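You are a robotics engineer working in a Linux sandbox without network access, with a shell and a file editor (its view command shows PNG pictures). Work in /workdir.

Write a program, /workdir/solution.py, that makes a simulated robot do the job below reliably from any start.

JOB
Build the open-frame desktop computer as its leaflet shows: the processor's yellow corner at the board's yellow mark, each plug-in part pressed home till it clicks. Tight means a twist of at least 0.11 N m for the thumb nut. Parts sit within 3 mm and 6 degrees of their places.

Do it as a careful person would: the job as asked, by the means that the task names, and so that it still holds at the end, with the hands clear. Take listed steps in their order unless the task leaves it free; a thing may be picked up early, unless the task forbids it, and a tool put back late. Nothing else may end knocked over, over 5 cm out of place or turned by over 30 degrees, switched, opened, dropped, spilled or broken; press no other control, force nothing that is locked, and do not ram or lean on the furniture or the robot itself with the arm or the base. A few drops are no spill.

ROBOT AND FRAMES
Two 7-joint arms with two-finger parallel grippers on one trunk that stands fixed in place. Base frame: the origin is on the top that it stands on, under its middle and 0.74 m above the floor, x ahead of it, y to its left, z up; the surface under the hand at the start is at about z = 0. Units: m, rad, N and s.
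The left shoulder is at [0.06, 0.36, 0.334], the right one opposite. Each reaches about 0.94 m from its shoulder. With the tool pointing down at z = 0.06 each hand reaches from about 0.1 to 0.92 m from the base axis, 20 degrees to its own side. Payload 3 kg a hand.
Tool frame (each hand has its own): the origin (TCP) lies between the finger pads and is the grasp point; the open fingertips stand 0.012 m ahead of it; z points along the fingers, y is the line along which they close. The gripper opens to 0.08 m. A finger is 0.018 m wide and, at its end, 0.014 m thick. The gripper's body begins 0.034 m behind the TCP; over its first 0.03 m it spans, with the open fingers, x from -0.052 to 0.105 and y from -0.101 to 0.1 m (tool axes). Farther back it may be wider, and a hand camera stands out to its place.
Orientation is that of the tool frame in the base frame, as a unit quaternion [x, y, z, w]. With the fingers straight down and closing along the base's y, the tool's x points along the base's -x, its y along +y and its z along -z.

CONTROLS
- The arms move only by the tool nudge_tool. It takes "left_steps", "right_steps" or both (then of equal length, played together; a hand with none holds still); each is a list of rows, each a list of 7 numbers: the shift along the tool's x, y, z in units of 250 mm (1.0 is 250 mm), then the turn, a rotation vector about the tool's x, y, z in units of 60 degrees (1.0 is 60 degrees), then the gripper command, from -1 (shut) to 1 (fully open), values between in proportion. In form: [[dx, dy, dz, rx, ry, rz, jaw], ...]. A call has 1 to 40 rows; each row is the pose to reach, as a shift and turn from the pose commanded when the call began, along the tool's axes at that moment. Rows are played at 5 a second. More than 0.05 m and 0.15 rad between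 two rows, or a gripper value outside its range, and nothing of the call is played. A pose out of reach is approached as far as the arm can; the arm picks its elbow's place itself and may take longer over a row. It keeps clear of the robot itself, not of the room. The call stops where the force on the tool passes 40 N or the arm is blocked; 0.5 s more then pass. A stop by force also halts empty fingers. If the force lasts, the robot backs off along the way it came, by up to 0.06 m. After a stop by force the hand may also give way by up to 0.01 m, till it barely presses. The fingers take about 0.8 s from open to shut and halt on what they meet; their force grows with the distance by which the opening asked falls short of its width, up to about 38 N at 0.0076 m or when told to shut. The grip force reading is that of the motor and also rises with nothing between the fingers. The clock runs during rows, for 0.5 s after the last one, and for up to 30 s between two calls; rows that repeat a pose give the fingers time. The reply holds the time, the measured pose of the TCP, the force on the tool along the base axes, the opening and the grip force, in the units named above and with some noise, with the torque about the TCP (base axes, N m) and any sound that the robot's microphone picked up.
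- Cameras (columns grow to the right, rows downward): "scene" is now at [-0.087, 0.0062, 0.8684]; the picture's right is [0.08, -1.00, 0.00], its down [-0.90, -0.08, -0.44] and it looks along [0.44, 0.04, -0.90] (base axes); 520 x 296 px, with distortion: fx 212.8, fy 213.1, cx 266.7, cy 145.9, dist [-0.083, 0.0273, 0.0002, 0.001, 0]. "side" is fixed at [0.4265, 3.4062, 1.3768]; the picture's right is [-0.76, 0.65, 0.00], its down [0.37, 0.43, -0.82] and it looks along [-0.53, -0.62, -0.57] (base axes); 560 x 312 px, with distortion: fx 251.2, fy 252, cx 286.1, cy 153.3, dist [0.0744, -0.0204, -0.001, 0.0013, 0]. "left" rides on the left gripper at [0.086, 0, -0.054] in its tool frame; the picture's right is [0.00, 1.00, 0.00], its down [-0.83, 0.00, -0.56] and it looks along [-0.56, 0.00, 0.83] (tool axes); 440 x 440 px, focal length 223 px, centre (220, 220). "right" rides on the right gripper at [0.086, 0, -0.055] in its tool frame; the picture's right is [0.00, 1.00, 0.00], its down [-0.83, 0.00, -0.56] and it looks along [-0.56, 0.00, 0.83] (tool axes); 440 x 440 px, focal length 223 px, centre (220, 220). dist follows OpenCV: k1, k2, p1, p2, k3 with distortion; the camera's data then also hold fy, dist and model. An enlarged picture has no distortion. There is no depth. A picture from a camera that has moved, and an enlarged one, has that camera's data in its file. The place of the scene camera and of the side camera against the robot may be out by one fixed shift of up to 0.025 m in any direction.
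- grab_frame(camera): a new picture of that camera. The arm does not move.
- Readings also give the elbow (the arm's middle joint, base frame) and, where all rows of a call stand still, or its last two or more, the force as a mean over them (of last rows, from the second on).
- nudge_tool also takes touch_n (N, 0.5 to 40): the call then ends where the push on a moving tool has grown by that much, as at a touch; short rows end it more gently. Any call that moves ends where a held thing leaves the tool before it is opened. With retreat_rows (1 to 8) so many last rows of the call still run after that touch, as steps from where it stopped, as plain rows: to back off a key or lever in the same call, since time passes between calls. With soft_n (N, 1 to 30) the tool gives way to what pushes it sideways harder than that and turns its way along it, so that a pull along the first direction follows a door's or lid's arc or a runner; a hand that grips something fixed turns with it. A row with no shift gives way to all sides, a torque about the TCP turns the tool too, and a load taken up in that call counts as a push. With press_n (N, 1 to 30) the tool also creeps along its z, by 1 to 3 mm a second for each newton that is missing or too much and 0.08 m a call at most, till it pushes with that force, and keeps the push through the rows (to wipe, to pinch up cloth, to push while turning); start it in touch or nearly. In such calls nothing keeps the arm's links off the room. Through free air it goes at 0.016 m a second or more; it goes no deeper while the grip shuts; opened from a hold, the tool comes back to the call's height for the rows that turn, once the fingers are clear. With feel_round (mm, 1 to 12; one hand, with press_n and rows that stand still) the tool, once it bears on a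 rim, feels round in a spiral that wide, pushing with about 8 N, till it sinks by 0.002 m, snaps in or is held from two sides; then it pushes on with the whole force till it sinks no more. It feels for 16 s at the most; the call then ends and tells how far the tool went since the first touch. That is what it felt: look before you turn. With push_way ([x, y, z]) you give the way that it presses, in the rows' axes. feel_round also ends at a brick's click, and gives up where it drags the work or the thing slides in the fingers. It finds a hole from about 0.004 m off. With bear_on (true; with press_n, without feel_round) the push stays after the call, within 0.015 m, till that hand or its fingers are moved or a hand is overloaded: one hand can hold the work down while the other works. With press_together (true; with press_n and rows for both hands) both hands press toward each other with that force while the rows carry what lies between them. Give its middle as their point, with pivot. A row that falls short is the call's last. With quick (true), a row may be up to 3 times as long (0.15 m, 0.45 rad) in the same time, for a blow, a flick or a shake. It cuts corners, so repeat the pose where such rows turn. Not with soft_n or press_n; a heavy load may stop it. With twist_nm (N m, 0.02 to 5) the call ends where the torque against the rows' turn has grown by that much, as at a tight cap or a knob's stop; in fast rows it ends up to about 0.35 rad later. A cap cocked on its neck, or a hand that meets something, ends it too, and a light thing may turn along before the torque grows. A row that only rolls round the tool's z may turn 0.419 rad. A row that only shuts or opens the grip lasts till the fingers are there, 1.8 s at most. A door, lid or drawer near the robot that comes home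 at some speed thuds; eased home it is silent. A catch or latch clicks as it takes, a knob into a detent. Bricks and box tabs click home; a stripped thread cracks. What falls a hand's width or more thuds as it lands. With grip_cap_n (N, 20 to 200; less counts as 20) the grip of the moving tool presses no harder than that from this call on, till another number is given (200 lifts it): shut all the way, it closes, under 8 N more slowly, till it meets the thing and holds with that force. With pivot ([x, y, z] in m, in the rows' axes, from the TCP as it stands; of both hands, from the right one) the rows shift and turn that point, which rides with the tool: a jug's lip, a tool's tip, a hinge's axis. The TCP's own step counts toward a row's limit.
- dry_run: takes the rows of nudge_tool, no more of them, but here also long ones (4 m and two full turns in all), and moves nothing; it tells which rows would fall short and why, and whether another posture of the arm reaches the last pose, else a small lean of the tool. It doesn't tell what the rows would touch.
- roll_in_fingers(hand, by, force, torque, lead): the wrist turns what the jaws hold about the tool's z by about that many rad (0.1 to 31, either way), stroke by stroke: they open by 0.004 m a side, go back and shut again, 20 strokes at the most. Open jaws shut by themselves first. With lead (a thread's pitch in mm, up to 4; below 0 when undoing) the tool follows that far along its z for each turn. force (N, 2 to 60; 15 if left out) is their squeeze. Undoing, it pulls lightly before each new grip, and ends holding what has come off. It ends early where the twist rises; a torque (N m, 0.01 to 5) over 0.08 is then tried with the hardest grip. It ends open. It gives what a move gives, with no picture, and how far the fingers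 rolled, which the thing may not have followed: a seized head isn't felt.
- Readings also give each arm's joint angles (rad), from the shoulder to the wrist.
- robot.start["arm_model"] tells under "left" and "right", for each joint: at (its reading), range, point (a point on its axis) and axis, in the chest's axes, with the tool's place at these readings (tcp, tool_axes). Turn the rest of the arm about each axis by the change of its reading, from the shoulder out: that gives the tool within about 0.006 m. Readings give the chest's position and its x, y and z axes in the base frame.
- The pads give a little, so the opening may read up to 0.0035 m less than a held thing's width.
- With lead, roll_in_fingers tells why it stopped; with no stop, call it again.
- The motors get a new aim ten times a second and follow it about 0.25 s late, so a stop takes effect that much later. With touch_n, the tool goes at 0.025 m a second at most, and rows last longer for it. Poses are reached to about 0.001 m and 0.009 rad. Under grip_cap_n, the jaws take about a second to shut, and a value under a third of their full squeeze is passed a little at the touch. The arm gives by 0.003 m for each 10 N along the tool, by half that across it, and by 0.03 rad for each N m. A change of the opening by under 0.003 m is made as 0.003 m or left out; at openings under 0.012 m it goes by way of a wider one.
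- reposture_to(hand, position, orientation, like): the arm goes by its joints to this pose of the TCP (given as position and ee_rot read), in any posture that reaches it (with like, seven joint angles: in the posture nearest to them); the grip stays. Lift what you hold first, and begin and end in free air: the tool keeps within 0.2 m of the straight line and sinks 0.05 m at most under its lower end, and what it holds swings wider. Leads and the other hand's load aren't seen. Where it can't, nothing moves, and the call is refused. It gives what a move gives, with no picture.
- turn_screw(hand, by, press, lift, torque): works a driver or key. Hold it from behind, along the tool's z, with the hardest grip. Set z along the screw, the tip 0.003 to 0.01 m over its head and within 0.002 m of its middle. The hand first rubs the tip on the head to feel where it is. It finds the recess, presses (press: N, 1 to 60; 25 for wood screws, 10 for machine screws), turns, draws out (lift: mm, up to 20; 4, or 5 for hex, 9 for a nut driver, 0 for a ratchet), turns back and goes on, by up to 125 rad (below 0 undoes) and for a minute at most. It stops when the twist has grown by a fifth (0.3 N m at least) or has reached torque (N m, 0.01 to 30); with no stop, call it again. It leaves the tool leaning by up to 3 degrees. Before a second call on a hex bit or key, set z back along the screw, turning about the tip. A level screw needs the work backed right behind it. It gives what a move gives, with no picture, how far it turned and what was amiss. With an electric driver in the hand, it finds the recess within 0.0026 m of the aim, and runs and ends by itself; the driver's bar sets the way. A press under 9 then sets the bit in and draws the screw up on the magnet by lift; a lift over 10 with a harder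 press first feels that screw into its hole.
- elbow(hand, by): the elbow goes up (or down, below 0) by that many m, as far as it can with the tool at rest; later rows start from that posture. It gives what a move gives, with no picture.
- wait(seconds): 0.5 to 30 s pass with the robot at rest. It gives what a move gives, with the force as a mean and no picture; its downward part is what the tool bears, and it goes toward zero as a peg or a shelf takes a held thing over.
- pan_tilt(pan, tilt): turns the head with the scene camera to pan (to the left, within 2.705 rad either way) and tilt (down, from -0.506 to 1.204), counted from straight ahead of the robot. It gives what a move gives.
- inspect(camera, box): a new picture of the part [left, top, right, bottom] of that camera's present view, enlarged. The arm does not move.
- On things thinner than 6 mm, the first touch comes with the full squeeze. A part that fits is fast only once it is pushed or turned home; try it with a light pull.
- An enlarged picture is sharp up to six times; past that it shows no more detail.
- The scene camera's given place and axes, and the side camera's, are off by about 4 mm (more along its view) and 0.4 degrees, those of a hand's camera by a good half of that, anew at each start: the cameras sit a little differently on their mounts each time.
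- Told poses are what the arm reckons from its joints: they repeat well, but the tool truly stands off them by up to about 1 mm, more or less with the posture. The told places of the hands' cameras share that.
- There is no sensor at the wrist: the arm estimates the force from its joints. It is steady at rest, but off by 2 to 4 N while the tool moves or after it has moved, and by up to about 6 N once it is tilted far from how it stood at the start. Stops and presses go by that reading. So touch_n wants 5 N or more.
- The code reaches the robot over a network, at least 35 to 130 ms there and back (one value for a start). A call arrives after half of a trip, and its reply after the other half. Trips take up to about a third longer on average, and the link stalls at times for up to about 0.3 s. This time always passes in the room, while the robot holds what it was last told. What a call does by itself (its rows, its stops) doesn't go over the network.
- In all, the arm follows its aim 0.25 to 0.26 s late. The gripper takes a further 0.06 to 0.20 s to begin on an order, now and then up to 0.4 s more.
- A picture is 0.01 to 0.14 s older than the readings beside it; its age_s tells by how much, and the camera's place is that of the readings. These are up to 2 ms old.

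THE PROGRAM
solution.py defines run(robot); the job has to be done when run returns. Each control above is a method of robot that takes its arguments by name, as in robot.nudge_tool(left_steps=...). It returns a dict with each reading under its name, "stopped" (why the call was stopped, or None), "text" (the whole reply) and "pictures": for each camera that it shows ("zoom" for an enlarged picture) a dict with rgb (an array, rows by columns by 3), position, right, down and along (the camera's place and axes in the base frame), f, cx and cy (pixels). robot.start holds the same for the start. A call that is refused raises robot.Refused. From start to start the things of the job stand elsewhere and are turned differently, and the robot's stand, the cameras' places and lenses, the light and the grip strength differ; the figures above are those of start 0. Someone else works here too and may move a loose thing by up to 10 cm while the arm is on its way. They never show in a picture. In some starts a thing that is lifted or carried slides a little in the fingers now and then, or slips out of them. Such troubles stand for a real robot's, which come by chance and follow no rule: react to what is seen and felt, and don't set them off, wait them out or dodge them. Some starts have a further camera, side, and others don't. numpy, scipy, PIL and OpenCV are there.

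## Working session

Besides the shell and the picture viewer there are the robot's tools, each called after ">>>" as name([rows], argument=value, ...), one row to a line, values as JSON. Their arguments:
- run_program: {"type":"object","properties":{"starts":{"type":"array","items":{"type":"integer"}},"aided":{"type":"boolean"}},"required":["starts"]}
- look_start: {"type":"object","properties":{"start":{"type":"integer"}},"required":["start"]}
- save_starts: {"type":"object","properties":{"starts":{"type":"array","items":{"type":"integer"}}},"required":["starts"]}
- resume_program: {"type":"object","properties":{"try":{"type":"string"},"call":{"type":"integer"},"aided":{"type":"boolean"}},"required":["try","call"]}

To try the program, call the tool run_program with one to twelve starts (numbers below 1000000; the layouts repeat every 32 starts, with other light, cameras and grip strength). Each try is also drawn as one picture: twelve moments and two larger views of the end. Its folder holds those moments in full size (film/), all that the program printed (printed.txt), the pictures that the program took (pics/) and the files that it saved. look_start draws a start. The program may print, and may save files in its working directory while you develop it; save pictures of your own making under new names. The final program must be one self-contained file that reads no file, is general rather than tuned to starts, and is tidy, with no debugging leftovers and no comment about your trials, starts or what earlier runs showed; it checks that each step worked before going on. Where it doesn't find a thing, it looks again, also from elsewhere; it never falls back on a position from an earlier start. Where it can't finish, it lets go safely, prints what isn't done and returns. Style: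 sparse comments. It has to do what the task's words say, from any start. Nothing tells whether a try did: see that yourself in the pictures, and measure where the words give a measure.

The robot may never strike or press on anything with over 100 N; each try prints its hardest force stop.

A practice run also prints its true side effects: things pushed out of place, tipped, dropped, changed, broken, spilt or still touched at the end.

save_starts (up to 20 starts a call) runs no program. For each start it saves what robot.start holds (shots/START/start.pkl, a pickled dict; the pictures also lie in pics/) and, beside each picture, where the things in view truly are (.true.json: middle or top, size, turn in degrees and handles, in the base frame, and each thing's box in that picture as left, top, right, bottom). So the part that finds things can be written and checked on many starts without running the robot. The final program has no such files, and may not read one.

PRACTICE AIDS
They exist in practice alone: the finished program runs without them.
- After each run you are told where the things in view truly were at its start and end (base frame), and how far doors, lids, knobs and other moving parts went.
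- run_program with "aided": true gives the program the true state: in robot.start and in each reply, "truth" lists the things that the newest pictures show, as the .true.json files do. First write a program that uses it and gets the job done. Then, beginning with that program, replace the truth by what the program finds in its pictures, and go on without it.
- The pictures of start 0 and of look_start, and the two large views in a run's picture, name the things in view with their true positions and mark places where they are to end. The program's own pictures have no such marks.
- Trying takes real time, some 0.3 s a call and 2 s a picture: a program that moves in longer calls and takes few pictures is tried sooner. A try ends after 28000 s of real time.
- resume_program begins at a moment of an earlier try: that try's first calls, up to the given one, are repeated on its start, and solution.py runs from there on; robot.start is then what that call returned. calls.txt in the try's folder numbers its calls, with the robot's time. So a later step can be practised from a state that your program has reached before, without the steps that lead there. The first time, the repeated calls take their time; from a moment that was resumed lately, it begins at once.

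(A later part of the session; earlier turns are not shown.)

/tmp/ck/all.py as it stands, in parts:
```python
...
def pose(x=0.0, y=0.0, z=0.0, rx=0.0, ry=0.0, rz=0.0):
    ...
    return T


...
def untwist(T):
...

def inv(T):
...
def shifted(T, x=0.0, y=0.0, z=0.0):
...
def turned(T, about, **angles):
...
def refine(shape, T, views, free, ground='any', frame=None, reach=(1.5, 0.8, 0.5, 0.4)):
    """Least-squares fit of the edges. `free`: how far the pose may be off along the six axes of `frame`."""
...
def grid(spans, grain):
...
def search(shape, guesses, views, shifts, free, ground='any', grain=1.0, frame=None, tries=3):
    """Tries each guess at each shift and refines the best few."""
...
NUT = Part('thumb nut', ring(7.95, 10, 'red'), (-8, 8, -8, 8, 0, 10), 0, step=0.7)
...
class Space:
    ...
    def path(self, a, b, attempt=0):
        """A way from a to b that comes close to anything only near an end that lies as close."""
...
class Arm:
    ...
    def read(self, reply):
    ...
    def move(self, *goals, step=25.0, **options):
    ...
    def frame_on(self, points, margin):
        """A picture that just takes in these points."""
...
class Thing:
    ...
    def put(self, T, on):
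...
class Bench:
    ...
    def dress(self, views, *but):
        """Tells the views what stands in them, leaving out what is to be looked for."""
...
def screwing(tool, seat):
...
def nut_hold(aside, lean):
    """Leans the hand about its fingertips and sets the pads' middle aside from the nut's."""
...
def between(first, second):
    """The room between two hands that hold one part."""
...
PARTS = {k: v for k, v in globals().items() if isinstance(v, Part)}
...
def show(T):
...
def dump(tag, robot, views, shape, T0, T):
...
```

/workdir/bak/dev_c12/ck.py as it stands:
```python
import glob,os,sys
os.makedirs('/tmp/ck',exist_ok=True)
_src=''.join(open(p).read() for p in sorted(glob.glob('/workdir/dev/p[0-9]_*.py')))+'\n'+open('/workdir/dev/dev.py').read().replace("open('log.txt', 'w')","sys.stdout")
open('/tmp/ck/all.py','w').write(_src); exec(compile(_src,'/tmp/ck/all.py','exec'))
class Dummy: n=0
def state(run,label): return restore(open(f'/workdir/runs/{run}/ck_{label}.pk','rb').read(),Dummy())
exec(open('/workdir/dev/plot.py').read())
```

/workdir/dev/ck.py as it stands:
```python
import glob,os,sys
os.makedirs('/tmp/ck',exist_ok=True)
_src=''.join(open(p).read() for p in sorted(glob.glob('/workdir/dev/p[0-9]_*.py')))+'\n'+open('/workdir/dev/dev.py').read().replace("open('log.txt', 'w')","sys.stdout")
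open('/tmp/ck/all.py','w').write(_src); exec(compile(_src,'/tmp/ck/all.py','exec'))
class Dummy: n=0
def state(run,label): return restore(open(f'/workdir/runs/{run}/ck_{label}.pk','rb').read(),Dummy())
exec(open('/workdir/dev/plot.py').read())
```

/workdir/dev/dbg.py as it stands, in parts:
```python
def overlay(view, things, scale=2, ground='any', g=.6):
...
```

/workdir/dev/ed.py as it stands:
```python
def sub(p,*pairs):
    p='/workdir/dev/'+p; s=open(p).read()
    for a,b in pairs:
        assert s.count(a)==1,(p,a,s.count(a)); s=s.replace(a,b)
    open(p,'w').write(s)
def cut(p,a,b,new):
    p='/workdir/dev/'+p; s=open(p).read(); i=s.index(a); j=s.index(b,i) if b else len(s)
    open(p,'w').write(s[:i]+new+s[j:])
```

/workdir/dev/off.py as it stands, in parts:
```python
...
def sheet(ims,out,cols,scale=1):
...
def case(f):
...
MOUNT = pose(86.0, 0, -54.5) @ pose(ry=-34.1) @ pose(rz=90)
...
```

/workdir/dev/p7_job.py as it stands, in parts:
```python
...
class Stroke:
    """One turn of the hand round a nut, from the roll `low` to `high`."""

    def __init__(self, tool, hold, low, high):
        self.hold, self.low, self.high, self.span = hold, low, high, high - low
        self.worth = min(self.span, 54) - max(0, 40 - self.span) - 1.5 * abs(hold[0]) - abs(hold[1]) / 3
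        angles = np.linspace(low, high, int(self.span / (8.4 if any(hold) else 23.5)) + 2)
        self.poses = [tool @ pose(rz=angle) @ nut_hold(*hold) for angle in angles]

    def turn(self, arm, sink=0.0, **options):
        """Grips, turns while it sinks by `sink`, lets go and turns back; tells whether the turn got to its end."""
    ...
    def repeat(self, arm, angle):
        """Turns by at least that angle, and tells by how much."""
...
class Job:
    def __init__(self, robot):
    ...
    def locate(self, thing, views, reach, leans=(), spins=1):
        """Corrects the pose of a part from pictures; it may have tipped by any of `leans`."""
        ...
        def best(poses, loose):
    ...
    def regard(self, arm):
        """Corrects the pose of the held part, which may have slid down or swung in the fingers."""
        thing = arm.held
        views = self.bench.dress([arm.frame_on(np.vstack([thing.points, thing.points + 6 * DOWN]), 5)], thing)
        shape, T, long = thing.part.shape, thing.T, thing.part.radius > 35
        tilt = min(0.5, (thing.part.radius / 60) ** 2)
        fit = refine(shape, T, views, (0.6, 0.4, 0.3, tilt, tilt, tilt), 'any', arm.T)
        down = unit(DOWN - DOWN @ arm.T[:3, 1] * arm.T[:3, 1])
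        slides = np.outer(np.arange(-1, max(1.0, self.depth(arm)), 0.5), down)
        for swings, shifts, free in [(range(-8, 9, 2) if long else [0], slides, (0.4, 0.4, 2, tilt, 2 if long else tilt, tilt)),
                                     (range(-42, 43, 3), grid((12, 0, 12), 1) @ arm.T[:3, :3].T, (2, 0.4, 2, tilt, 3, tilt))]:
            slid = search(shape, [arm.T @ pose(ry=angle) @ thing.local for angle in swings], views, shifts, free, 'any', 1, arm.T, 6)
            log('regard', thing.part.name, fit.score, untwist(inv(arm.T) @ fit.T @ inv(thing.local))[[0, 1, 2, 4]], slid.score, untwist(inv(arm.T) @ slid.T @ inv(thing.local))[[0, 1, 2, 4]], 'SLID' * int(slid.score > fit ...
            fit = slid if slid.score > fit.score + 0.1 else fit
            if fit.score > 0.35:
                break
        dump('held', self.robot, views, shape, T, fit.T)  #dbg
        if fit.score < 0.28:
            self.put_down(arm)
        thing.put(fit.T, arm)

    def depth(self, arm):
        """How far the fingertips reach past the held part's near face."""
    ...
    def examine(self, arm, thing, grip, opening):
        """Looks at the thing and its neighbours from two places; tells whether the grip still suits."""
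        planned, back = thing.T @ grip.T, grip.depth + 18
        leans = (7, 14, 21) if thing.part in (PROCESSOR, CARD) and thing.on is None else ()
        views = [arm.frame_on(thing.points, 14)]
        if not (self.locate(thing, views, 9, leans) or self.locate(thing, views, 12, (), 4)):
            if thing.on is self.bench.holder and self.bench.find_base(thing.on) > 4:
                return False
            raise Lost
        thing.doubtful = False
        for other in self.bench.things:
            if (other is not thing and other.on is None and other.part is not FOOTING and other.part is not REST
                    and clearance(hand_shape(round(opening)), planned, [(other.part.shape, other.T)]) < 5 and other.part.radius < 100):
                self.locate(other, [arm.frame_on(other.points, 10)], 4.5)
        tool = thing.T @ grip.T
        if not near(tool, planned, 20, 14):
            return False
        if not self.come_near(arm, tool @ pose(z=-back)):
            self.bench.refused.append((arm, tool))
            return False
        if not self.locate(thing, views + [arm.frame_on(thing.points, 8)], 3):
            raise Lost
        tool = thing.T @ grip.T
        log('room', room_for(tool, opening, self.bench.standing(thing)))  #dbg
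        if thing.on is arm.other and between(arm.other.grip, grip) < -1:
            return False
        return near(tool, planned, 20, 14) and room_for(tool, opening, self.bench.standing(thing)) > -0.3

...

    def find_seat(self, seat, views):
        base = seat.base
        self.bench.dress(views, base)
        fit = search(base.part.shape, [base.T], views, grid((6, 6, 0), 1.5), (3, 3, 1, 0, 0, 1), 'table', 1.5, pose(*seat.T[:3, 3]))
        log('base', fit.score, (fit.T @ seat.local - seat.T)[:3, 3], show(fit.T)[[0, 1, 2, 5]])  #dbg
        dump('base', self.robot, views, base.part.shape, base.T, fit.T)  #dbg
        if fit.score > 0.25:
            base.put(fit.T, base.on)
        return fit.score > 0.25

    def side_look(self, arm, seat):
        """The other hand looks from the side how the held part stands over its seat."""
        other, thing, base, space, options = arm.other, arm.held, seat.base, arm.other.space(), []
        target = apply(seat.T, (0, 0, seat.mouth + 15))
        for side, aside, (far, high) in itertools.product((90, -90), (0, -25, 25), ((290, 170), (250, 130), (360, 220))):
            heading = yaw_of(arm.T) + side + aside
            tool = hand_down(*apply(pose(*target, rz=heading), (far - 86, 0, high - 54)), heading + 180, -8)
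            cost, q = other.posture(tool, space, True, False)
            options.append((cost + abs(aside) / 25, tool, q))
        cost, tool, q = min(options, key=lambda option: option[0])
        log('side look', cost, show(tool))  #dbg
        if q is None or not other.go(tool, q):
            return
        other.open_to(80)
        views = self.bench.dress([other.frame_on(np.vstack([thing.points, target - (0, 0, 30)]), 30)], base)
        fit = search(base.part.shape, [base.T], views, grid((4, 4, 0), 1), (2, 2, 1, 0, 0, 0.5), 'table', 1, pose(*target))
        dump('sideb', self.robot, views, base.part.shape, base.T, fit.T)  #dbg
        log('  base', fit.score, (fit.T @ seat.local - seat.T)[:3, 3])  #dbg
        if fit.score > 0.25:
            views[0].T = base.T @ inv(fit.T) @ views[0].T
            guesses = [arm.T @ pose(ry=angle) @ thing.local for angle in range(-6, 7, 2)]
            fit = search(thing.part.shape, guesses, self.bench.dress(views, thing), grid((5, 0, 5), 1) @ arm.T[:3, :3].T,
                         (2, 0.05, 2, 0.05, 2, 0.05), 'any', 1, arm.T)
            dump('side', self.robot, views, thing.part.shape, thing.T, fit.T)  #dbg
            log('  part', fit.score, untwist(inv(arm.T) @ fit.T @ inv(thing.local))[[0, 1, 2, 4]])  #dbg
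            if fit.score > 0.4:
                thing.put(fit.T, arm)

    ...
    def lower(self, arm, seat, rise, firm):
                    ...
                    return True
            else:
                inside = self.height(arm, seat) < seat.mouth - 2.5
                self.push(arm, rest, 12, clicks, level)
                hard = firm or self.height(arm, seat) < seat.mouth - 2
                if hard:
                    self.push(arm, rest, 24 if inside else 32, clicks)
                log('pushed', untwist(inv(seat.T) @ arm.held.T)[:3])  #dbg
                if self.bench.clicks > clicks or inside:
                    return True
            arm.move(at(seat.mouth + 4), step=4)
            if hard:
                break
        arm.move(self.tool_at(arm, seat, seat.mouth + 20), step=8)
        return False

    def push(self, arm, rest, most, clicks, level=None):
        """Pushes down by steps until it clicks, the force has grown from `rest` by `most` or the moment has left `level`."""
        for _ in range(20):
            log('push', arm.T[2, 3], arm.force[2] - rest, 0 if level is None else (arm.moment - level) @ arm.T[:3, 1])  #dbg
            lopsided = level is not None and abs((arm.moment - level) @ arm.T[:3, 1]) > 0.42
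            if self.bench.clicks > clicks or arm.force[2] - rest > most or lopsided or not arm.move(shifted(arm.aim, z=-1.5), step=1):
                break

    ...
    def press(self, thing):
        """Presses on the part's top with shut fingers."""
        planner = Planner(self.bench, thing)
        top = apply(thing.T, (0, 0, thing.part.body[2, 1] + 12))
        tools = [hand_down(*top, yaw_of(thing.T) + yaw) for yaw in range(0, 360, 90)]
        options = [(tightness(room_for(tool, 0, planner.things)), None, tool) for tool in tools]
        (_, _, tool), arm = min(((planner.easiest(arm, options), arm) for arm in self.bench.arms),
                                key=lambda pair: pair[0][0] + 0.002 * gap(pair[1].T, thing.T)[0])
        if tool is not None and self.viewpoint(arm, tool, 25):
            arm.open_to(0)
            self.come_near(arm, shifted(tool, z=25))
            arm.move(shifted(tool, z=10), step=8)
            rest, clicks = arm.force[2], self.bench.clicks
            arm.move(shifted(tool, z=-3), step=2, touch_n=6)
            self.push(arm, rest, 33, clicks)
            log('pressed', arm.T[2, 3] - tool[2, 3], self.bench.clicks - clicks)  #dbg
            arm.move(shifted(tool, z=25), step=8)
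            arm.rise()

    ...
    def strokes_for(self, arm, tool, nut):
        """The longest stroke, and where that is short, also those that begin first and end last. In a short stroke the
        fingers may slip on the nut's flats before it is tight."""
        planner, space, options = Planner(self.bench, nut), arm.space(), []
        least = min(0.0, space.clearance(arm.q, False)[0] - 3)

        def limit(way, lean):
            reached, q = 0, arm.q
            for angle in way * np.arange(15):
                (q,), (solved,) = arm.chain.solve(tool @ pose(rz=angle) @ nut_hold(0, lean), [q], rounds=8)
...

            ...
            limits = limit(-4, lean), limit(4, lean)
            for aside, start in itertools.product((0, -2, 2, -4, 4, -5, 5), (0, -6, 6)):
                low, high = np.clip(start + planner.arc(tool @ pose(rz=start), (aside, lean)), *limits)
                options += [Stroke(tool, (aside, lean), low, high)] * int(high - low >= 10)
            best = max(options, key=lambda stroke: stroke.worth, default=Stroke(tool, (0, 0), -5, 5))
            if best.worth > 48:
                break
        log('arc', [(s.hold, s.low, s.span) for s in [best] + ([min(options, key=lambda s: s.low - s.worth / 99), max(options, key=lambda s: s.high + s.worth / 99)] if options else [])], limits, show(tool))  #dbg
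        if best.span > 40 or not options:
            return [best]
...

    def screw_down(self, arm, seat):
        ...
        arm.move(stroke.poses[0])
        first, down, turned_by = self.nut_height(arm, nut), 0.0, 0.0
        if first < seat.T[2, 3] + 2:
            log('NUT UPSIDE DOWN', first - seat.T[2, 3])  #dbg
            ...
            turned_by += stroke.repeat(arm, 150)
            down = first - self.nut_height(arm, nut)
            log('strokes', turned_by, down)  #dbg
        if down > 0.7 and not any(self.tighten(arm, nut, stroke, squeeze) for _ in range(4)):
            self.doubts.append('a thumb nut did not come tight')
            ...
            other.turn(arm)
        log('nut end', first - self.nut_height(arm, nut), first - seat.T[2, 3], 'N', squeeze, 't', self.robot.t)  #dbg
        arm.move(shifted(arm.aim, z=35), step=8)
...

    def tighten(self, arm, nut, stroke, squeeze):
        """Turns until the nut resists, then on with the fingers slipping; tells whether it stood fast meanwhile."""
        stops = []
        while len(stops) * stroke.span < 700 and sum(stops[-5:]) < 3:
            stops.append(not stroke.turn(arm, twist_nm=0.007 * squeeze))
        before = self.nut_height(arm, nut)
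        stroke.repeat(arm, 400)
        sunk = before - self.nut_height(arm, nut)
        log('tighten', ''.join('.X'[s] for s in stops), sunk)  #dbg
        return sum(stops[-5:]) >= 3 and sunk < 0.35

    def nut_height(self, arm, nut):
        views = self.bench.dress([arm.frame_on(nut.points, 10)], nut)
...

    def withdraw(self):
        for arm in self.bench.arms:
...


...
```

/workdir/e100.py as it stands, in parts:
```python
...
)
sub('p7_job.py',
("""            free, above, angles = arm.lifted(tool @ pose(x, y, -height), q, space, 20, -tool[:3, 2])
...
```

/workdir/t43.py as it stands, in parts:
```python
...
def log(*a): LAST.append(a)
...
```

View /workdir/v/a.png

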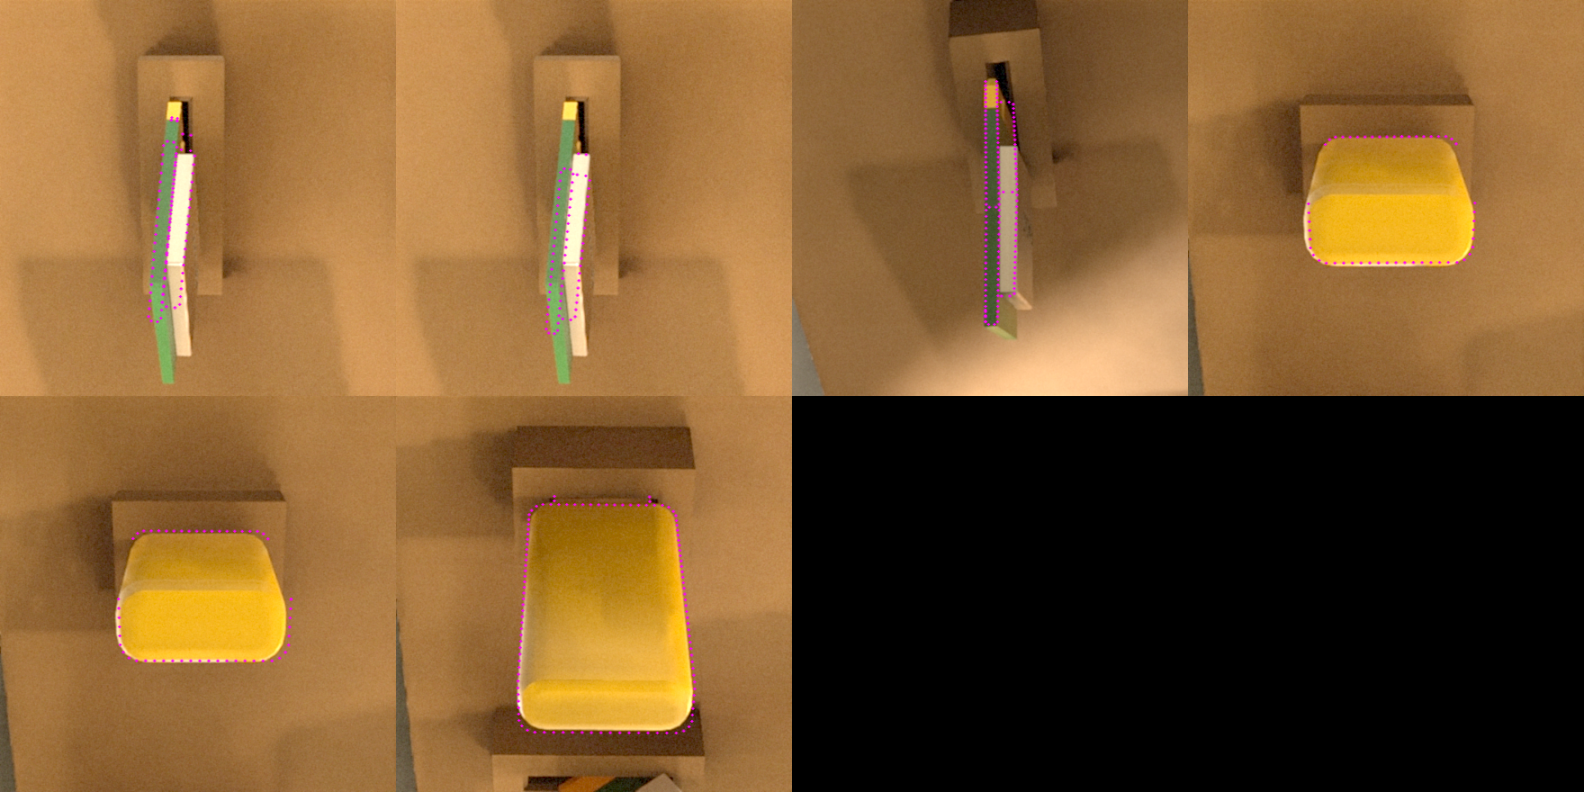

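```bash
cd /workdir && for r in runs/03[4-8]_*; do awk '/^plan /{p=$2" "$3} /^pressed/{print p, $2, $3}' $r/log.txt 2>/dev/null; done | sed 's/ [0-9.]* \(-\?[0-9.]* [0-9]\)$/ \1/' | awk '{print $1, $NF}' | sort | uniq -c; cat runs/03[678]_*/log.txt | grep '^regard' | awk '{n=$2; s=($3 ~ /^[0-9]/)?$3:$4; a[n]=a[n]" "s} END{for(k in a) print k, a[k]}' | python3 -c "
import sys,numpy as np
for l in sys.stdin:
    n,*v=l.split(); print(n,len(v),np.percentile(np.array(v,float),[3,10,25,50,90]).round(2))"
cat > t55.py <<'E'
import sys,time; sys.path.insert(0,'dev')
from off import *
ims=[]
for f in sys.argv[1:]:
    sh,T0,T,vs,n=case(f); t0=time.time(); A=vs[0].T@inv(MOUNT); loc=inv(A)@T0; tilt=.1
    a=search(sh,[A@pose(ry=k)@loc for k in range(-42,43,3)],vs,grid((12,0,12),1)@A[:3,:3].T,(2,.4,2,tilt,3,tilt),'any',1,A,6)
    print(f,n,'%.2f'%a.score,untwist(inv(A)@a.T@inv(loc)).round(1),'%.1fs'%(time.time()-t0))
    ims+=[overlay(vs[0],[(sh,T)],1.0).copy(),overlay(vs[0],[(sh,a.T)],1.0).copy()]
sheet(ims[:8],'v/a.png',4,.9)
E
python3 t55.py runs/038_start13/12{20,26,32}_held.pk runs/038_start7/13[0-1]*_held.pk
```

```text
     10 drive 1
     13 memory 1
      4 power 0
      2 wireless 0
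processor 33 [0.7  0.71 0.73 0.75 0.78]
heat 21 [0.48 0.5  0.55 0.57 0.62]
spacer 173 [0.66 0.71 0.74 0.76 0.79]
fan 21 [0.6  0.61 0.67 0.72 0.77]
wireless 33 [0.41 0.61 0.65 0.68 0.79]
drive 42 [0.51 0.6  0.63 0.68 0.76]
graphics 29 [0.4  0.41 0.45 0.52 0.82]
power 178 [0.08 0.1  0.16 0.54 0.67]
main 39 [0.36 0.5  0.51 0.54 0.59]
thumb 167 [0.67 0.72 0.74 0.76 0.8 ]
memory 68 [0.5  0.57 0.63 0.68 0.77]
boot 36 [0.43 0.45 0.51 0.57 0.66]
runs/038_start13/1220_held.pk WIRELESS 0.72 [-7.5  0.  -2.7  0.  40.  -0. ] 0.7s
runs/038_start13/1226_held.pk WIRELESS 0.72 [-7.4  0.  -4.1  0.  31.4 -0. ] 0.6s
runs/038_start13/1232_held.pk WIRELESS 0.76 [-7.6 -0.  -3.1  0.  36.7 -0. ] 0.7s
runs/038_start7/1305_held.pk WIRELESS 0.82 [ 0.1  0.  -0.2  0.   0.5 -0. ] 0.7s
```

View /workdir/v/a.png

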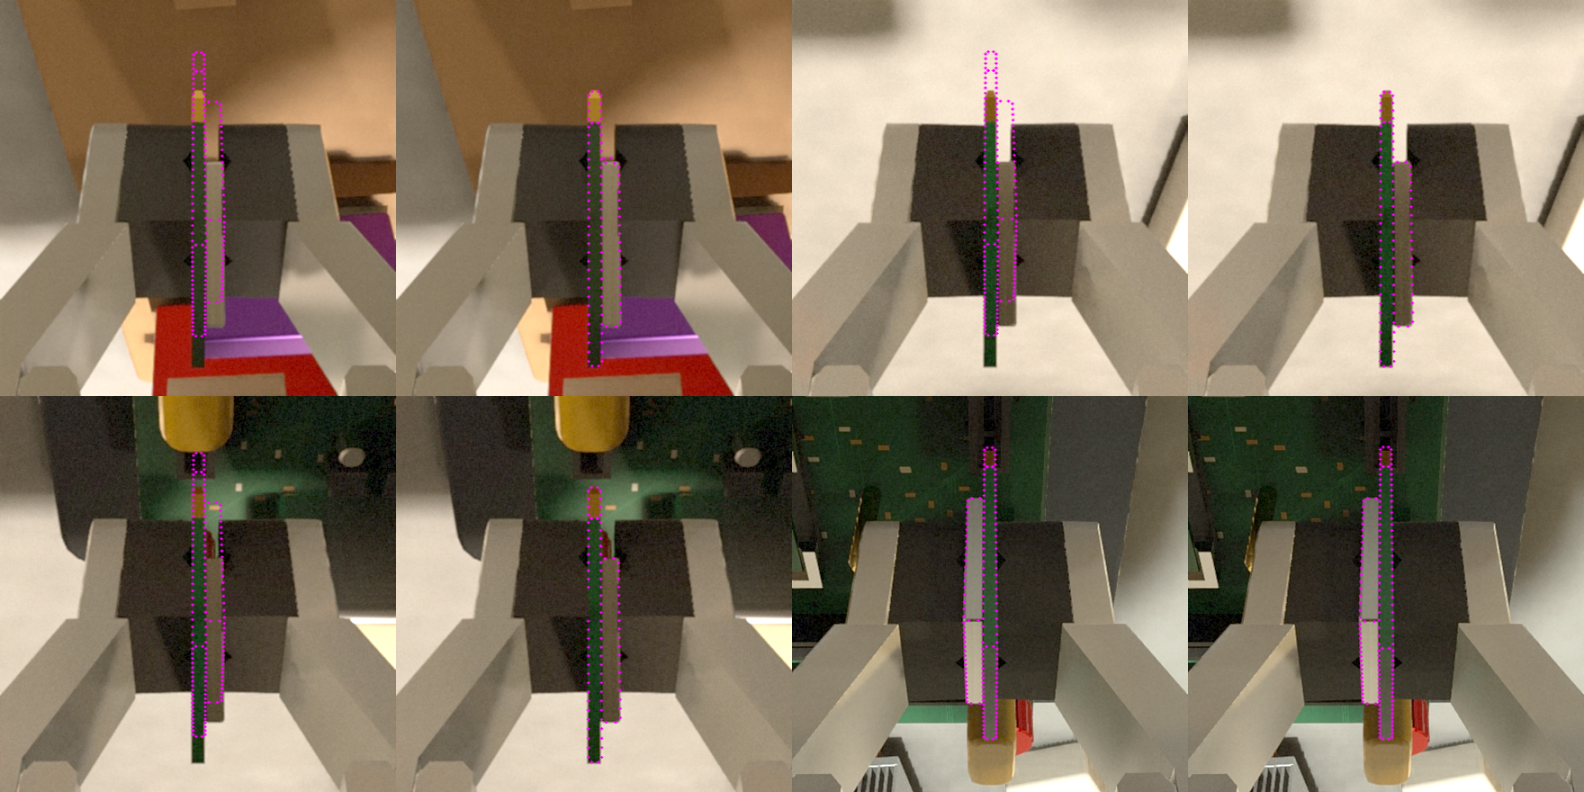

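```bash
cd /workdir && cat > t56.py <<'E'
import sys,time,multiprocessing; sys.path.insert(0,'dev')
from off import *
def test(f):
    sh,T0,T,vs,n=case(f); A=vs[0].T@inv(MOUNT); loc=inv(A)@T; tilt=min(.5,(sh.radius/60)**2)
    b=refine(sh,T,vs,(0.6,.4,.3,tilt,tilt,tilt),'any',A)
    if b.score>.62: return None
    a=search(sh,[A@pose(ry=k)@(inv(A)@T0) for k in range(-42,43,3)],vs,grid((12,0,12),1)@A[:3,:3].T,(2,.4,2,tilt,3,tilt),'any',1,A,6)
    return a.score-b.score,'%s %s %.2f %.2f %s'%(f,n,b.score,a.score,untwist(inv(A)@a.T@inv(loc)).round(1))
with multiprocessing.Pool(2) as P: R=[r for r in P.map(test,sorted(glob.glob('runs/03[78]_*/*_held.pk'))) if r]
print(len(R))
for d,t in sorted(R)[::-1][:22]: print('%.2f'%d,t)
E
python3 t56.py
```

```text
96
0.32 runs/038_start13/1226_held.pk WIRELESS 0.40 0.72 [-7.4 -0.  -4.1  0.  31.4  0. ]
0.31 runs/038_start13/1220_held.pk WIRELESS 0.41 0.72 [-7.4  0.  -2.7  0.  40.   0. ]
0.27 runs/038_start13/1232_held.pk WIRELESS 0.49 0.76 [-6.5 -0.  -3.4  0.  39.2  0. ]
0.22 runs/038_start11/1639_held.pk MEMORY 0.52 0.74 [ 5.5 -0.  -6.9 -0.  -4.7  0.1]
0.21 runs/038_start6/1265_held.pk STICK 0.45 0.66 [-4.9 -0.2  2.6 -0.1  3.7  0. ]
0.21 runs/038_start11/1645_held.pk MEMORY 0.44 0.65 [  2.6  -0.  -10.    0.1   3.2   0.2]
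0.20 runs/038_start9/1054_held.pk SPACER 0.61 0.81 [-0.3 -0.  -0.5  0.   9.7 -0. ]
0.18 runs/038_start6/2622_held.pk BUTTON 0.46 0.64 [ 2.6 -0.1 -2.3 -0.   3.7  0. ]
0.17 runs/038_start7/1425_held.pk MEMORY 0.56 0.73 [-0.3  0.2  1.8  0.3 -8.7 -0. ]
0.17 runs/038_start9/1012_held.pk SPACER 0.60 0.77 [-0.5  0.1 -0.1  0.   5.8 -0. ]
0.16 runs/038_start9/1004_held.pk SPACER 0.60 0.76 [-0.3 -0.1 -0.3  0.   6.  -0. ]
0.15 runs/038_start7/1250_held.pk STICK 0.51 0.66 [-7.1 -0.1  2.7 -0.1 11.1  0. ]
0.15 runs/038_start13/1176_held.pk STICK 0.44 0.59 [-4.9  0.1  2.7 -0.   4.1 -0. ]
0.14 runs/038_start7/1630_held.pk POWER 0.56 0.70 [-1.4 -0.3  1.6  0.1 -0.4  0.1]
0.12 runs/038_start6/2520_held.pk BUTTON 0.57 0.68 [ 1.   0.1 -1.  -0.  -3.5  0. ]
0.11 runs/038_start7/1263_held.pk STICK 0.55 0.66 [-3.8 -0.2  1.2 -0.1  8.   0. ]
0.10 runs/038_start7/1700_held.pk CARD 0.48 0.58 [-2.1  0.3  3.1 -0.6 -0.5  0.1]
0.08 runs/038_start7/1257_held.pk STICK 0.54 0.62 [-6.  -0.2  2.6 -0.1  8.2  0. ]
0.08 runs/038_start6/1831_held.pk BUTTON 0.55 0.63 [-1.4 -0.   1.8 -0.   2.2  0. ]
0.07 runs/038_start11/2433_held.pk CARD 0.49 0.56 [ 5.1  0.1 -1.  -0.2 -0.4 -0. ]
0.07 runs/038_start11/1252_held.pk STICK 0.54 0.61 [-10.3  -0.5   8.3   0.1   3.    0. ]
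0.07 runs/038_start6/1932_held.pk BUTTON 0.60 0.66 [ 0.7 -0.  -0.8 -0.  -2.4  0. ]
```

```bash
cd /workdir && cat > e101.py <<'E'
import sys; sys.path.insert(0,'dev')
from ed import *
sub('p7_job.py',
("""    def __init__(self, tool, hold, low, high):
        self.hold, self.low, self.high, self.span = hold, low, high, high - low
        self.worth = min(self.span, 54) - max(0, 40 - self.span) - 1.5 * abs(hold[0]) - abs(hold[1]) / 3
        angles = np.linspace(low, high, int(self.span / (8.4 if any(hold) else 23.5)) + 2)
        self.poses = [tool @ pose(rz=angle) @ nut_hold(*hold) for angle in angles]
""","""    def __init__(self, board, tool, hold, low, high):
        self.board, self.hold, self.low, self.high, self.span = board, hold, low, high, high - low
        self.worth = min(self.span, 54) - max(0, 40 - self.span) - 1.5 * abs(hold[0]) - abs(hold[1]) / 1.5
        angles = np.linspace(low, high, int(self.span / (8.4 if any(hold) else 23.5)) + 2)
        self.on_board = [inv(board.T) @ tool @ pose(rz=angle) @ nut_hold(*hold) for angle in angles]

    @property
    def poses(self):
        return [self.board.T @ T for T in self.on_board]
"""),
("itertools.product((0, -2, 2, -4, 4, -5, 5), (0, -6, 6))","itertools.product((0, -2, 2, -3, 3, -4, 4), (0, -6, 6))"),
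("options += [Stroke(tool, (aside, lean), low, high)] * int(high - low >= 10)","options += [Stroke(self.bench.board, tool, (aside, lean), low, high)] * int(high - low >= 10 and abs(aside - lean / 12) <= 4)"),
("default=Stroke(tool, (0, 0), -5, 5))\n            if best.worth > 48:","default=Stroke(self.bench.board, tool, (0, 0), -5, 5))\n            if best.span > 40:"),
("        if best.span > 40 or not options:","        if best.span > 44 or not options:"),
("first, down, turned_by = self.nut_height(arm, nut), 0.0, 0.0\n        if first < seat.T[2, 3] + 2:","first, down, turned_by = self.nut_height(arm, nut, seat), 0.0, 0.0\n        if first < seat.T[2, 3] + 2:"),
("down = first - self.nut_height(arm, nut)","down = first - self.nut_height(arm, nut, seat)"),
("not any(self.tighten(arm, nut, stroke, squeeze) for _ in range(4))","not any(self.tighten(arm, nut, seat, stroke, squeeze, k > 0) for k in range(4))"),
("log('nut end', first - self.nut_height(arm, nut),","log('nut end', first - self.nut_height(arm, nut, seat),"),
("    def tighten(self, arm, nut, stroke, squeeze):","    def tighten(self, arm, nut, seat, stroke, squeeze, again):"),
("""        while len(stops) * stroke.span < 700 and sum(stops[-5:]) < 3:
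            stops.append(not stroke.turn(arm, twist_nm=0.007 * squeeze))
        before = self.nut_height(arm, nut)
        stroke.repeat(arm, 400)
        sunk = before - self.nut_height(arm, nut)
""","""        while len(stops) * stroke.span < 700 and sum(stops[-5:]) < 3:
            stops.append(not stroke.turn(arm, twist_nm=0.007 * squeeze))
        before = self.nut_height(arm, nut, seat)
        stroke.repeat(arm, 400)
        sunk = before - self.nut_height(arm, nut, seat)
"""),
("return sum(stops[-5:]) >= 3 and sunk < 0.35","return abs(sunk) < 0.35 and (again or sum(stops[-5:]) >= 3)"),
("""        views = [arm.frame_on(thing.points, 14)]
        if not (self.locate(thing, views, 9, leans) or self.locate(thing, views, 12, (), 4)):
""","""        views, offered = [arm.frame_on(thing.points, 14)], thing.on is arm.other
        if not (offered or self.locate(thing, views, 9, leans) or self.locate(thing, views, 12, (), 4)):
"""),
("""        if not self.locate(thing, views + [arm.frame_on(thing.points, 8)], 3):
            raise Lost
""","""        if not self.locate(thing, views + [arm.frame_on(thing.points, 8)], 3):
            if offered:
                return False
            raise Lost
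"""),
("        if thing.on is arm.other and between(arm.other.grip, grip) < -1:","        if offered and between(arm.other.grip, grip) < -1:"),
("""            fit = slid if slid.score > fit.score + 0.1 else fit
            if fit.score > 0.35:
                break
""","""            fit = slid if slid.score > fit.score + lead else fit
            if fit.score > 0.5:
                break
            lead = 0.25 if fit.score > 0.35 else 0.1
"""),
("slides = np.outer(np.arange(-1, max(1.0, self.depth(arm)), 0.5), down)","slides, lead = np.outer(np.arange(-1, max(1.0, self.depth(arm)), 0.5), down), 0.1"),
("'SLID' * int(slid.score > fit.score + 0.1)","'SLID' * int(slid.score > fit.score + lead)"),
("                if self.bench.clicks > clicks or inside:\n","                if self.bench.clicks > clicks or inside and seat.part.radius > 38:\n"),
("    def push(self, arm, rest, most, clicks, level=None):","    def push(self, arm, rest, most, clicks, level=None, floor=0.0):"),
("""            if self.bench.clicks > clicks or arm.force[2] - rest > most or lopsided or not arm.move(shifted(arm.aim, z=-1.5), step=1):
""","""            ended = self.bench.clicks > clicks or arm.force[2] - rest > most or lopsided or arm.T[2, 3] < floor
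            if ended or not arm.move(shifted(arm.aim, z=-1.5), step=1):
"""),
("self.push(arm, rest, 33, clicks)","self.push(arm, rest, 33, clicks, floor=tool[2, 3] - 4)"),
)
cut('p7_job.py',"    def nut_height(self, arm, nut):","    def withdraw(",'''    def nut_height(self, arm, nut, seat):
        """Where the nut shows badly, the frame may have slid under the strokes, and the hand goes after it."""
        for again in False, True:
            views, upright = self.bench.dress([arm.frame_on(nut.points, 10)], nut), screwing(arm.T, seat)
            fit = search(NUT.shape, [nut.T], views, grid((0, 1, 5), 0.5) @ upright[:3, :3].T, (0.1, 1, 2, 0, 0, 0), 'any', 0.5, upright)
            log('  nut seen', fit.score, (fit.T - nut.T)[:3, 3])  #dbg
            if fit.score > 0.55 or again:
                return fit.T[2, 3]
            local = inv(seat.T) @ arm.aim
            arm.move(shifted(arm.aim, z=30), step=8)
            self.find_seat(seat, [arm.frame_on(nut.points, 45)])
            arm.move(shifted(seat.T @ local, z=30), seat.T @ local, step=4, touch_n=7)

''')
cut('p7_job.py',"    def find_seat(self, seat, views):","    def side_look(",'''    def find_seat(self, seat, views):
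        base, place = seat.base, seat.T[:3, 3]
        self.bench.dress(views, base)
        fits = [search(base.part.shape, [turned(base.T, place, rz=angle) for angle in angles], views, grid((reach, reach, 0), grain),
                       (3, 3, 1, 0, 0, 1), 'table', grain, pose(*place)) for angles, reach, grain in (([0], 6, 1.5), (range(-8, 9, 2), 24, 2))]
        fit = fits[int(fits[1].score > fits[0].score + 0.03)]
        log('base', fit.score, (fit.T @ seat.local - seat.T)[:3, 3], show(fit.T)[[0, 1, 2, 5]], 'wide' * (fit is fits[1]))  #dbg
        dump('base', self.robot, views, base.part.shape, base.T, fit.T)  #dbg
        if fit.score > 0.29:
            base.put(fit.T, base.on)
        return fit.score > 0.29

''')
E
python3 e101.py && python3 - <<'E'
import sys; sys.path.insert(0,'/workdir/dev')
exec(open('/workdir/dev/ck.py').read())
print({k:round(v.radius) for k,v in PARTS.items()})
E
python3 t43.py 11 12 14 3; ls runs/038_start8/*_seek.pk runs/038_start9/*_seek.pk runs/038_start8/*_pin.pk | tr '\n' ' '; python3 lg.py 038_start8 'option|^found|rivals|^regard|^base|^locate|^room' | grep -A14 "^LOST" | cut -c1-200 | tail -32
```

```text
{'LEAFLET': 257, 'MAT': 770, 'FOOTING': 489, 'FRAME': 148, 'STUD': 5, 'HOLDER': 162, 'PAD': 31, 'REST': 85, 'BOARD': 121, 'SPACER': 9, 'NUT': 9, 'DRIVE': 42, 'PROCESSOR': 28, 'STICK': 22, 'WIRELESS': 19, 'SINK': 46, 'FAN': 40, 'MEMORY': 69, 'POWER': 32, 'BUTTON': 15, 'CARD': 84, 'STOCKED': 164}
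11 l 7 (285,18) [((4, 0), -26, 42), ((4, 0), -26, 42), ((4, 0), -26, 42)] 0 0 1.6s| l 6 (437,23) [((2, 0), -44, 62), ((4, 0), -48, 66), ((-2, 0), -10, 32)] 0 0 2.5s| r 4 (290,-133) [((0, 0), -40, 60), ((4, 0), -50, 80), ((4, 0), -48, 78)] 0 0 1.9s| l 4 (442,-128) [((0, 0), -46, 92), ((-2, 0), -54, 96), ((-3, 0), -42, 96)] 0 0 3.0s|
12 r 10 (148,62) [((-3, 0), -22, 22), ((-4, 0), -26, 22), ((-4, -12), -20, 22)] 0 0 2.9s| l 6 (300,65) [((2, 0), -44, 62), ((4, 0), -48, 66), ((-2, 0), -10, 32)] 0 0 1.7s| r 6 (151,-89) [((2, 0), -20, 54), ((-2, 0), -24, 50), ((4, 0), -16, 58)] 0 0 2.2s| l 4 (303,-86) [((0, 0), -48, 94), ((-2, 0), -54, 96), ((-3, 0), -42, 96)] 0 0 3.7s|
14 l 7 (275,106) [((4, 0), -26, 42), ((4, 0), -26, 42), ((4, 0), -26, 42)] 0 0 1.1s| l 6 (427,109) [((2, 0), -44, 62), ((4, 0), -48, 66), ((-2, 0), -10, 32)] 0 0 1.8s| l 4 (278,-45) [((0, 0), -30, 60), ((3, 0), -40, 78), ((4, 0), -40, 82)] 0 0 2.6s| l 4 (430,-42) [((0, 0), -48, 94), ((-2, 0), -54, 96), ((-3, 0), -42, 96)] 0 0 3.6s|
3 l 8 (218,121) [((4, 0), -26, 42), ((4, 0), -26, 42), ((4, 0), -26, 42)] 0 0 0.3s| l 6 (369,129) [((2, 0), -48, 58), ((2, 0), -54, 64), ((0, 0), -22, 40)] 0 0 0.5s| none l 4 (377,-21) [((0, 0), -46, 92), ((-2, 0), -54, 96), ((-3, 0), -42, 96)] 0 0 0.9s|
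runs/038_start8/1005_seek.pk runs/038_start8/1018_pin.pk runs/038_start8/1030_pin.pk runs/038_start8/1041_pin.pk runs/038_start8/1098_seek.pk runs/038_start8/1110_pin.pk runs/038_start8/1119_pin.pk runs/038_start8/1128_pin.pk runs/038_start8/1154_pin.pk runs/038_start8/1169_seek.pk runs/038_start8/1185_pin.pk runs/038_start8/1195_pin.pk runs/038_start8/1204_pin.pk runs/038_start8/1260_pin.pk runs/038_start8/1270_seek.pk runs/038_start8/1283_pin.pk runs/038_start8/1292_pin.pk runs/038_start8/1323_pin.pk runs/038_start8/1335_seek.pk runs/038_start8/1348_pin.pk runs/038_start8/1358_pin.pk runs/038_start8/1370_pin.pk runs/038_start8/1397_pin.pk runs/038_start8/1408_seek.pk runs/038_start8/1421_pin.pk runs/038_start8/1431_pin.pk runs/038_start8/1442_pin.pk runs/038_start8/1457_seek.pk runs/038_start8/1466_pin.pk runs/038_start8/1476_pin.pk runs/038_start8/1490_pin.pk runs/038_start8/1523_seek.pk runs/038_start8/1534_pin.pk runs/038_start8/1547_pin.pk runs/038_start8/1556_pin.pk runs/038_start8/1570_pin.pk runs/038_start8/1591_seek.pk runs/038_start8/1602_pin.pk runs/038_start8/1611_pin.pk runs/038_start8/1626_pin.pk runs/038_start8/1650_pin.pk runs/038_start8/1659_seek.pk runs/038_start8/1668_pin.pk runs/038_start8/1680_pin.pk runs/038_start8/1692_pin.pk runs/038_start8/1716_seek.pk runs/038_start8/1738_pin.pk runs/038_start8/1753_pin.pk runs/038_start8/1769_pin.pk runs/038_start8/1824_seek.pk runs/038_start8/1837_pin.pk runs/038_start8/1849_pin.pk runs/038_start8/1868_pin.pk runs/038_start8/220_pin.pk runs/038_start8/229_seek.pk runs/038_start8/241_pin.pk runs/038_start8/253_pin.pk runs/038_start8/266_pin.pk runs/038_start8/292_pin.pk runs/038_start8/317_pin.pk runs/038_start8/328_seek.pk runs/038_start8/343_pin.pk runs/038_start8/356_pin.pk runs/038_start8/367_pin.pk runs/038_start8/388_seek.pk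 runs/038_start8/397_pin.pk runs/038_start8/406_pin.pk runs/038_start8/416_pin.pk runs/038_start8/449_seek.pk runs/038_start8/461_pin.pk runs/038_start8/480_pin.pk runs/038_start8/489_pin.pk runs/038_start8/556_pin.pk runs/038_start8/580_pin.pk runs/038_start8/607_pin.pk runs/038_start8/618_seek.pk runs/038_start8/631_pin.pk runs/038_start8/641_pin.pk runs/038_start8/666_pin.pk runs/038_start8/677_seek.pk runs/038_start8/689_pin.pk runs/038_start8/702_pin.pk runs/038_start8/711_pin.pk runs/038_start8/728_seek.pk runs/038_start8/737_pin.pk runs/038_start8/752_pin.pk runs/038_start8/763_pin.pk runs/038_start8/795_pin.pk runs/038_start8/806_seek.pk runs/038_start8/818_pin.pk runs/038_start8/830_pin.pk runs/038_start8/842_pin.pk runs/038_start8/852_seek.pk runs/038_start8/865_pin.pk runs/038_start8/877_pin.pk runs/038_start8/890_pin.pk runs/038_start8/939_pin.pk runs/038_start8/950_seek.pk runs/038_start8/963_pin.pk runs/038_start8/978_pin.pk runs/038_start8/988_pin.pk runs/038_start9/180_seek.pk runs/038_start9/210_seek.pk runs/038_start9/262_seek.pk runs/038_start9/488_seek.pk runs/038_start9/593_seek.pk runs/038_start9/644_seek.pk runs/038_start9/699_seek.pk runs/038_start9/794_seek.pk runs/038_start9/871_seek.pk pinches 3.1,3.3,3.2,7.0,3.0,3.3,3.2,3.3,3.3,7.1,3.4,3.4,3.3,3.1
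excess inf 5 rough 3.58
plan spacer 3.58 right grip -0.8,-6.5,-3.4,-1.2,-68.7,-95.0 depth 16.0 open 21.01 -52.1,-287.6,100.6,179.6,-56.4,-63.3 None
LOST spacer -49.2,-293.5,97.2,-54.8,4.5,-149.8
#1635 REFUSED it found no way there; nothing moved
leads spacer 16.5,-75.7,-170.0,6.0,89.2 16.4,-85.6,-131.2,5.9,93.7 14.4,-68.8,-245.2,6.7,88.3 8.3,-16.8,-294.9,97.2,174.9 7.3,-44.0,-311.5,113.2,87.9 3.9,-69.0,-274.4,5.6,93.1
#1700 REFUSED it found no way there; nothing moved
#1702 REFUSED it found no way there; nothing moved
#1706 REFUSED it found no way there; nothing moved
go failed left -41.9,-158.1,367.5,-155.3,-26.3,168.5 False
leads spacer 10.3,-77.5,-537.7,6.0,90.6 7.5,-15.1,-293.8,98.6,92.7 5.1,60.4,-292.1,93.4,70.8 3.4,-58.8,-293.4,22.1,85.4 0.0,14.3,-570.6,7.0,0.0 -2.2,151.0,-354.3,8.2,169.8
#1723 REFUSED it found no way there; nothing moved
#1725 REFUSED it found no way there; nothing moved
#1727 REFUSED it found no way there; nothing moved
go failed right 162.4,-327.0,173.9,-105.7,-35.6,115.8 False
#1745 REFUSED it found no way there; nothing moved
#1746 {'touch_n': 14} z 292.3 F 2.0,1.1,1.7 Mz 0.0 w 50.0 left hand out of reach, approached as far as the arm can: row 3 (row 3: the arm would meet the other arm; short by 0.019 m and 0.0 rad)
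#1759 REFUSED it found no way there; nothing moved
--
LOST spacer 419.8,380.4,0.4,-0.1,-0.3,-38.4
STOPPED the spacer would not go in Traceback (most recent call last):
  File "solution.py", line 2640, in run
    job.build()
    ~~~~~~~~~^^
  File "solution.py", line 1926, in build
    self.fill(self.seats[0])
    ~~~~~~~~~^^^^^^^^^^^^^^^
  File "solution.py", line 1958, in fill
    raise Trouble(f'the {seat.part.name} would not go in')
<run_path>.Trouble: the spacer would not go in

END 1976 3088.1 []
```

```bash
cd /workdir && python3 lg.py 038_start8 'option|^found|rivals|^regard|^base|^locate|^room|REFUSED|go failed' | cut -c1-180 | sed -n 8,50p; python3 sk.py 038_start8 229_seek 328_seek 388_seek 449_seek; grep -h "spacer" runs/038_start8/*.txt | grep -i "end\|true" | head; ls runs/038_start8 | grep -v pk
```

```text
survey card holder 0.75 326.0,-324.7,-0.1,0.0,0,-89.0 325.7,-321.1,0,0,0.0,-90.3
== checkpoint survey call 111 t 130.9 real 148
plan spacer 3.11 right grip 0.0,0.0,15.0,180.0,0.0,180.0 depth 11 open 28.0 267.8,88.2,15.0,180.0,0.0,-90.0 None
width 10.4 for 12.0 N 37.7 -0.4,-0.3,-0.0
stud 0.73 0,-0.4
rise 0.0 depth 11.0
#144 {'touch_n': 7} z 27.8 F -1.2,-0.3,0.3 Mz 0.07 w 10.4 stopped in row 17 (right hand): TOUCH (on line)
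lowered 0 0 -0.1,0.2,1.0 1.5
== checkpoint 19 call 148 t 180.9 real 184
plan spacer 3.14 left grip 0.0,0.0,15.0,180.0,0.0,180.0 depth 11 open 28.0 472.9,256.0,15.0,-180.0,0.0,-180.0 None
width 11.2 for 12.0 N 37.9 -0.1,-0.2,-0.1
stud 0.75 0.6,-0.0
rise 0.0 depth 10.5
#183 {'touch_n': 7} z 51.9 F -0.6,-0.5,1.5 Mz 0.13 w 11.2 stopped in row 4 (left hand): TOUCH (on line)
lowered 0 0 -0.2,0,25.3 2.3
#186 {'touch_n': 7} z 27.8 F 0.2,0.7,-0.4 Mz 0.11 w 11.2 stopped in row 17 (left hand): TOUCH (on line)
lowered 1.3 0 -0.3,0.1,1.2 -0.9
== checkpoint 18 call 190 t 230.9 real 215
pinches 3.6,2.2,2.9,3.0,3.2,3.4,2.3,2.3,3.4,2.9,3.0,2.0,2.9,4.1,4.7,3.3,8.7,3.9,2.2,2.9,3.6,3.4,6.7,6.5
excess inf 5 rough 3.01
plan spacer 3.01 right grip -0.1,-3.6,17.0,180.0,23.7,-92.1 depth 16.02 open 21.0 47.3,224.3,17.0,180.0,23.7,-92.1 None
width 0.0 for 12.0 N 25.8 0,0.2,-0.3
LOST spacer 49.4,229.4,0.6,0.1,0.1,-0.0
leads spacer 16.8,-79.1,82.2,6.5,94.8 16.6,-75.3,275.4,6.0,89.3 16.6,-81.1,216.4,6.2,88.1 16.5,-76.8,312.8,107.3,175.3 11.6,14.5,191.7,5.2,4.0 0.0,132.3,491.4,7.0,0.0
FOUND spacer 0.71 -41.0,284.0,23.2,-21.8,0.1,7.3 -41.3,286.5,29.7
pinches 3.8,9.1,14.5,3.9,3.9,6.3,4.4,7.6
excess inf 5 rough 4.38
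plan spacer 4.38 left grip -3.1,-7.1,7.6,-148.2,-71.3,35.5 depth 17.9 open 22.98 -43.6,279.8,32.9,-179.1,-54.1,70.7 None
LOST spacer -41.0,284.0,23.2,-21.8,0.1,7.3
FOUND spacer 0.84 -77.3,305.4,73.8,-90.0,-75.3,-179.5 -77.3,298.4,73.8
pinches 1.6,1.7,1.6,1.7,2.2,1.9,1.9,1.8,1.7,1.7,2.8,2.4,1.6,2.6,3.6,1.7,1.5,2.5,1.6,2.9,2.8,2.4,1.6,2.8
excess inf 5 rough 2.89
plan spacer 2.89 right grip 3.5,0.1,6.3,79.1,40.9,-91.8 depth 21.24 open 26.74 -78.0,297.6,77.2,-179.9,12.4,-137.4 None
LOST spacer -77.2,291.4,73.8,90.0,-75.3,-179.5
leads spacer 17.0,-75.7,410.4,105.6,177.0 16.9,-68.4,302.9,98.2,89.3 16.6,-84.1,153.4,5.4,89.9 16.6,-75.0,252.9,6.4,94.2 16.2,-73.6,201.1,6.6,89.4 11.7,15.4,191.3,7.5,5.8
leads spacer 17.0,287.5,300.4,5.9,90.0 17.0,227.0,296.6,6.3,87.1 17.0,223.6,290.4,6.3,93.3 16.0,-68.0,296.7,26.0,83.9 13.3,25.9,277.3,21.3,96.6 8.0,-67.3,550.9,-1.3,85.4
leads spacer 17.0,-66.0,563.1,6.2,87.4 16.9,-82.1,-288.7,22.3,85.4 16.9,623.0,-306.0,6.6,98.9 15.2,709.5,150.1,9.6,31.3 14.6,143.9,-407.3,8.5,121.0 12.1,14.8,190.4,7.4,10.4
FOUND spacer 0.63 -50.2,-295.4,23.2,-68.7,-2.9,36.5 -54.1,-290.2,25.8
plan spacer 3.5 left grip 0.0,0.0,15.0,180.0,0.0,180.0 depth 11 open 28.0 326.3,426.9,15.0,-180.0,0.0,-180.0 None
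width 10.8 for 12.0 N 38.4 -0.6,0.4,0.0
stud 0.75 0.0,-0.1
rise 0.0 depth 11.0
#525 {'touch_n': 7} z 27.4 F 0.2,-2.1,-1.5 Mz 0.13 w 10.8 stopped in row 17 (left hand): TOUCH (on line)
runs/038_start8/229_seek.pk ['gold']
runs/038_start8/328_seek.pk ['gold']
runs/038_start8/388_seek.pk ['gold']
runs/038_start8/449_seek.pk ['gold']
calls.txt
film
film.png
full.txt
log.txt
pics
printed.txt
solution.py
```

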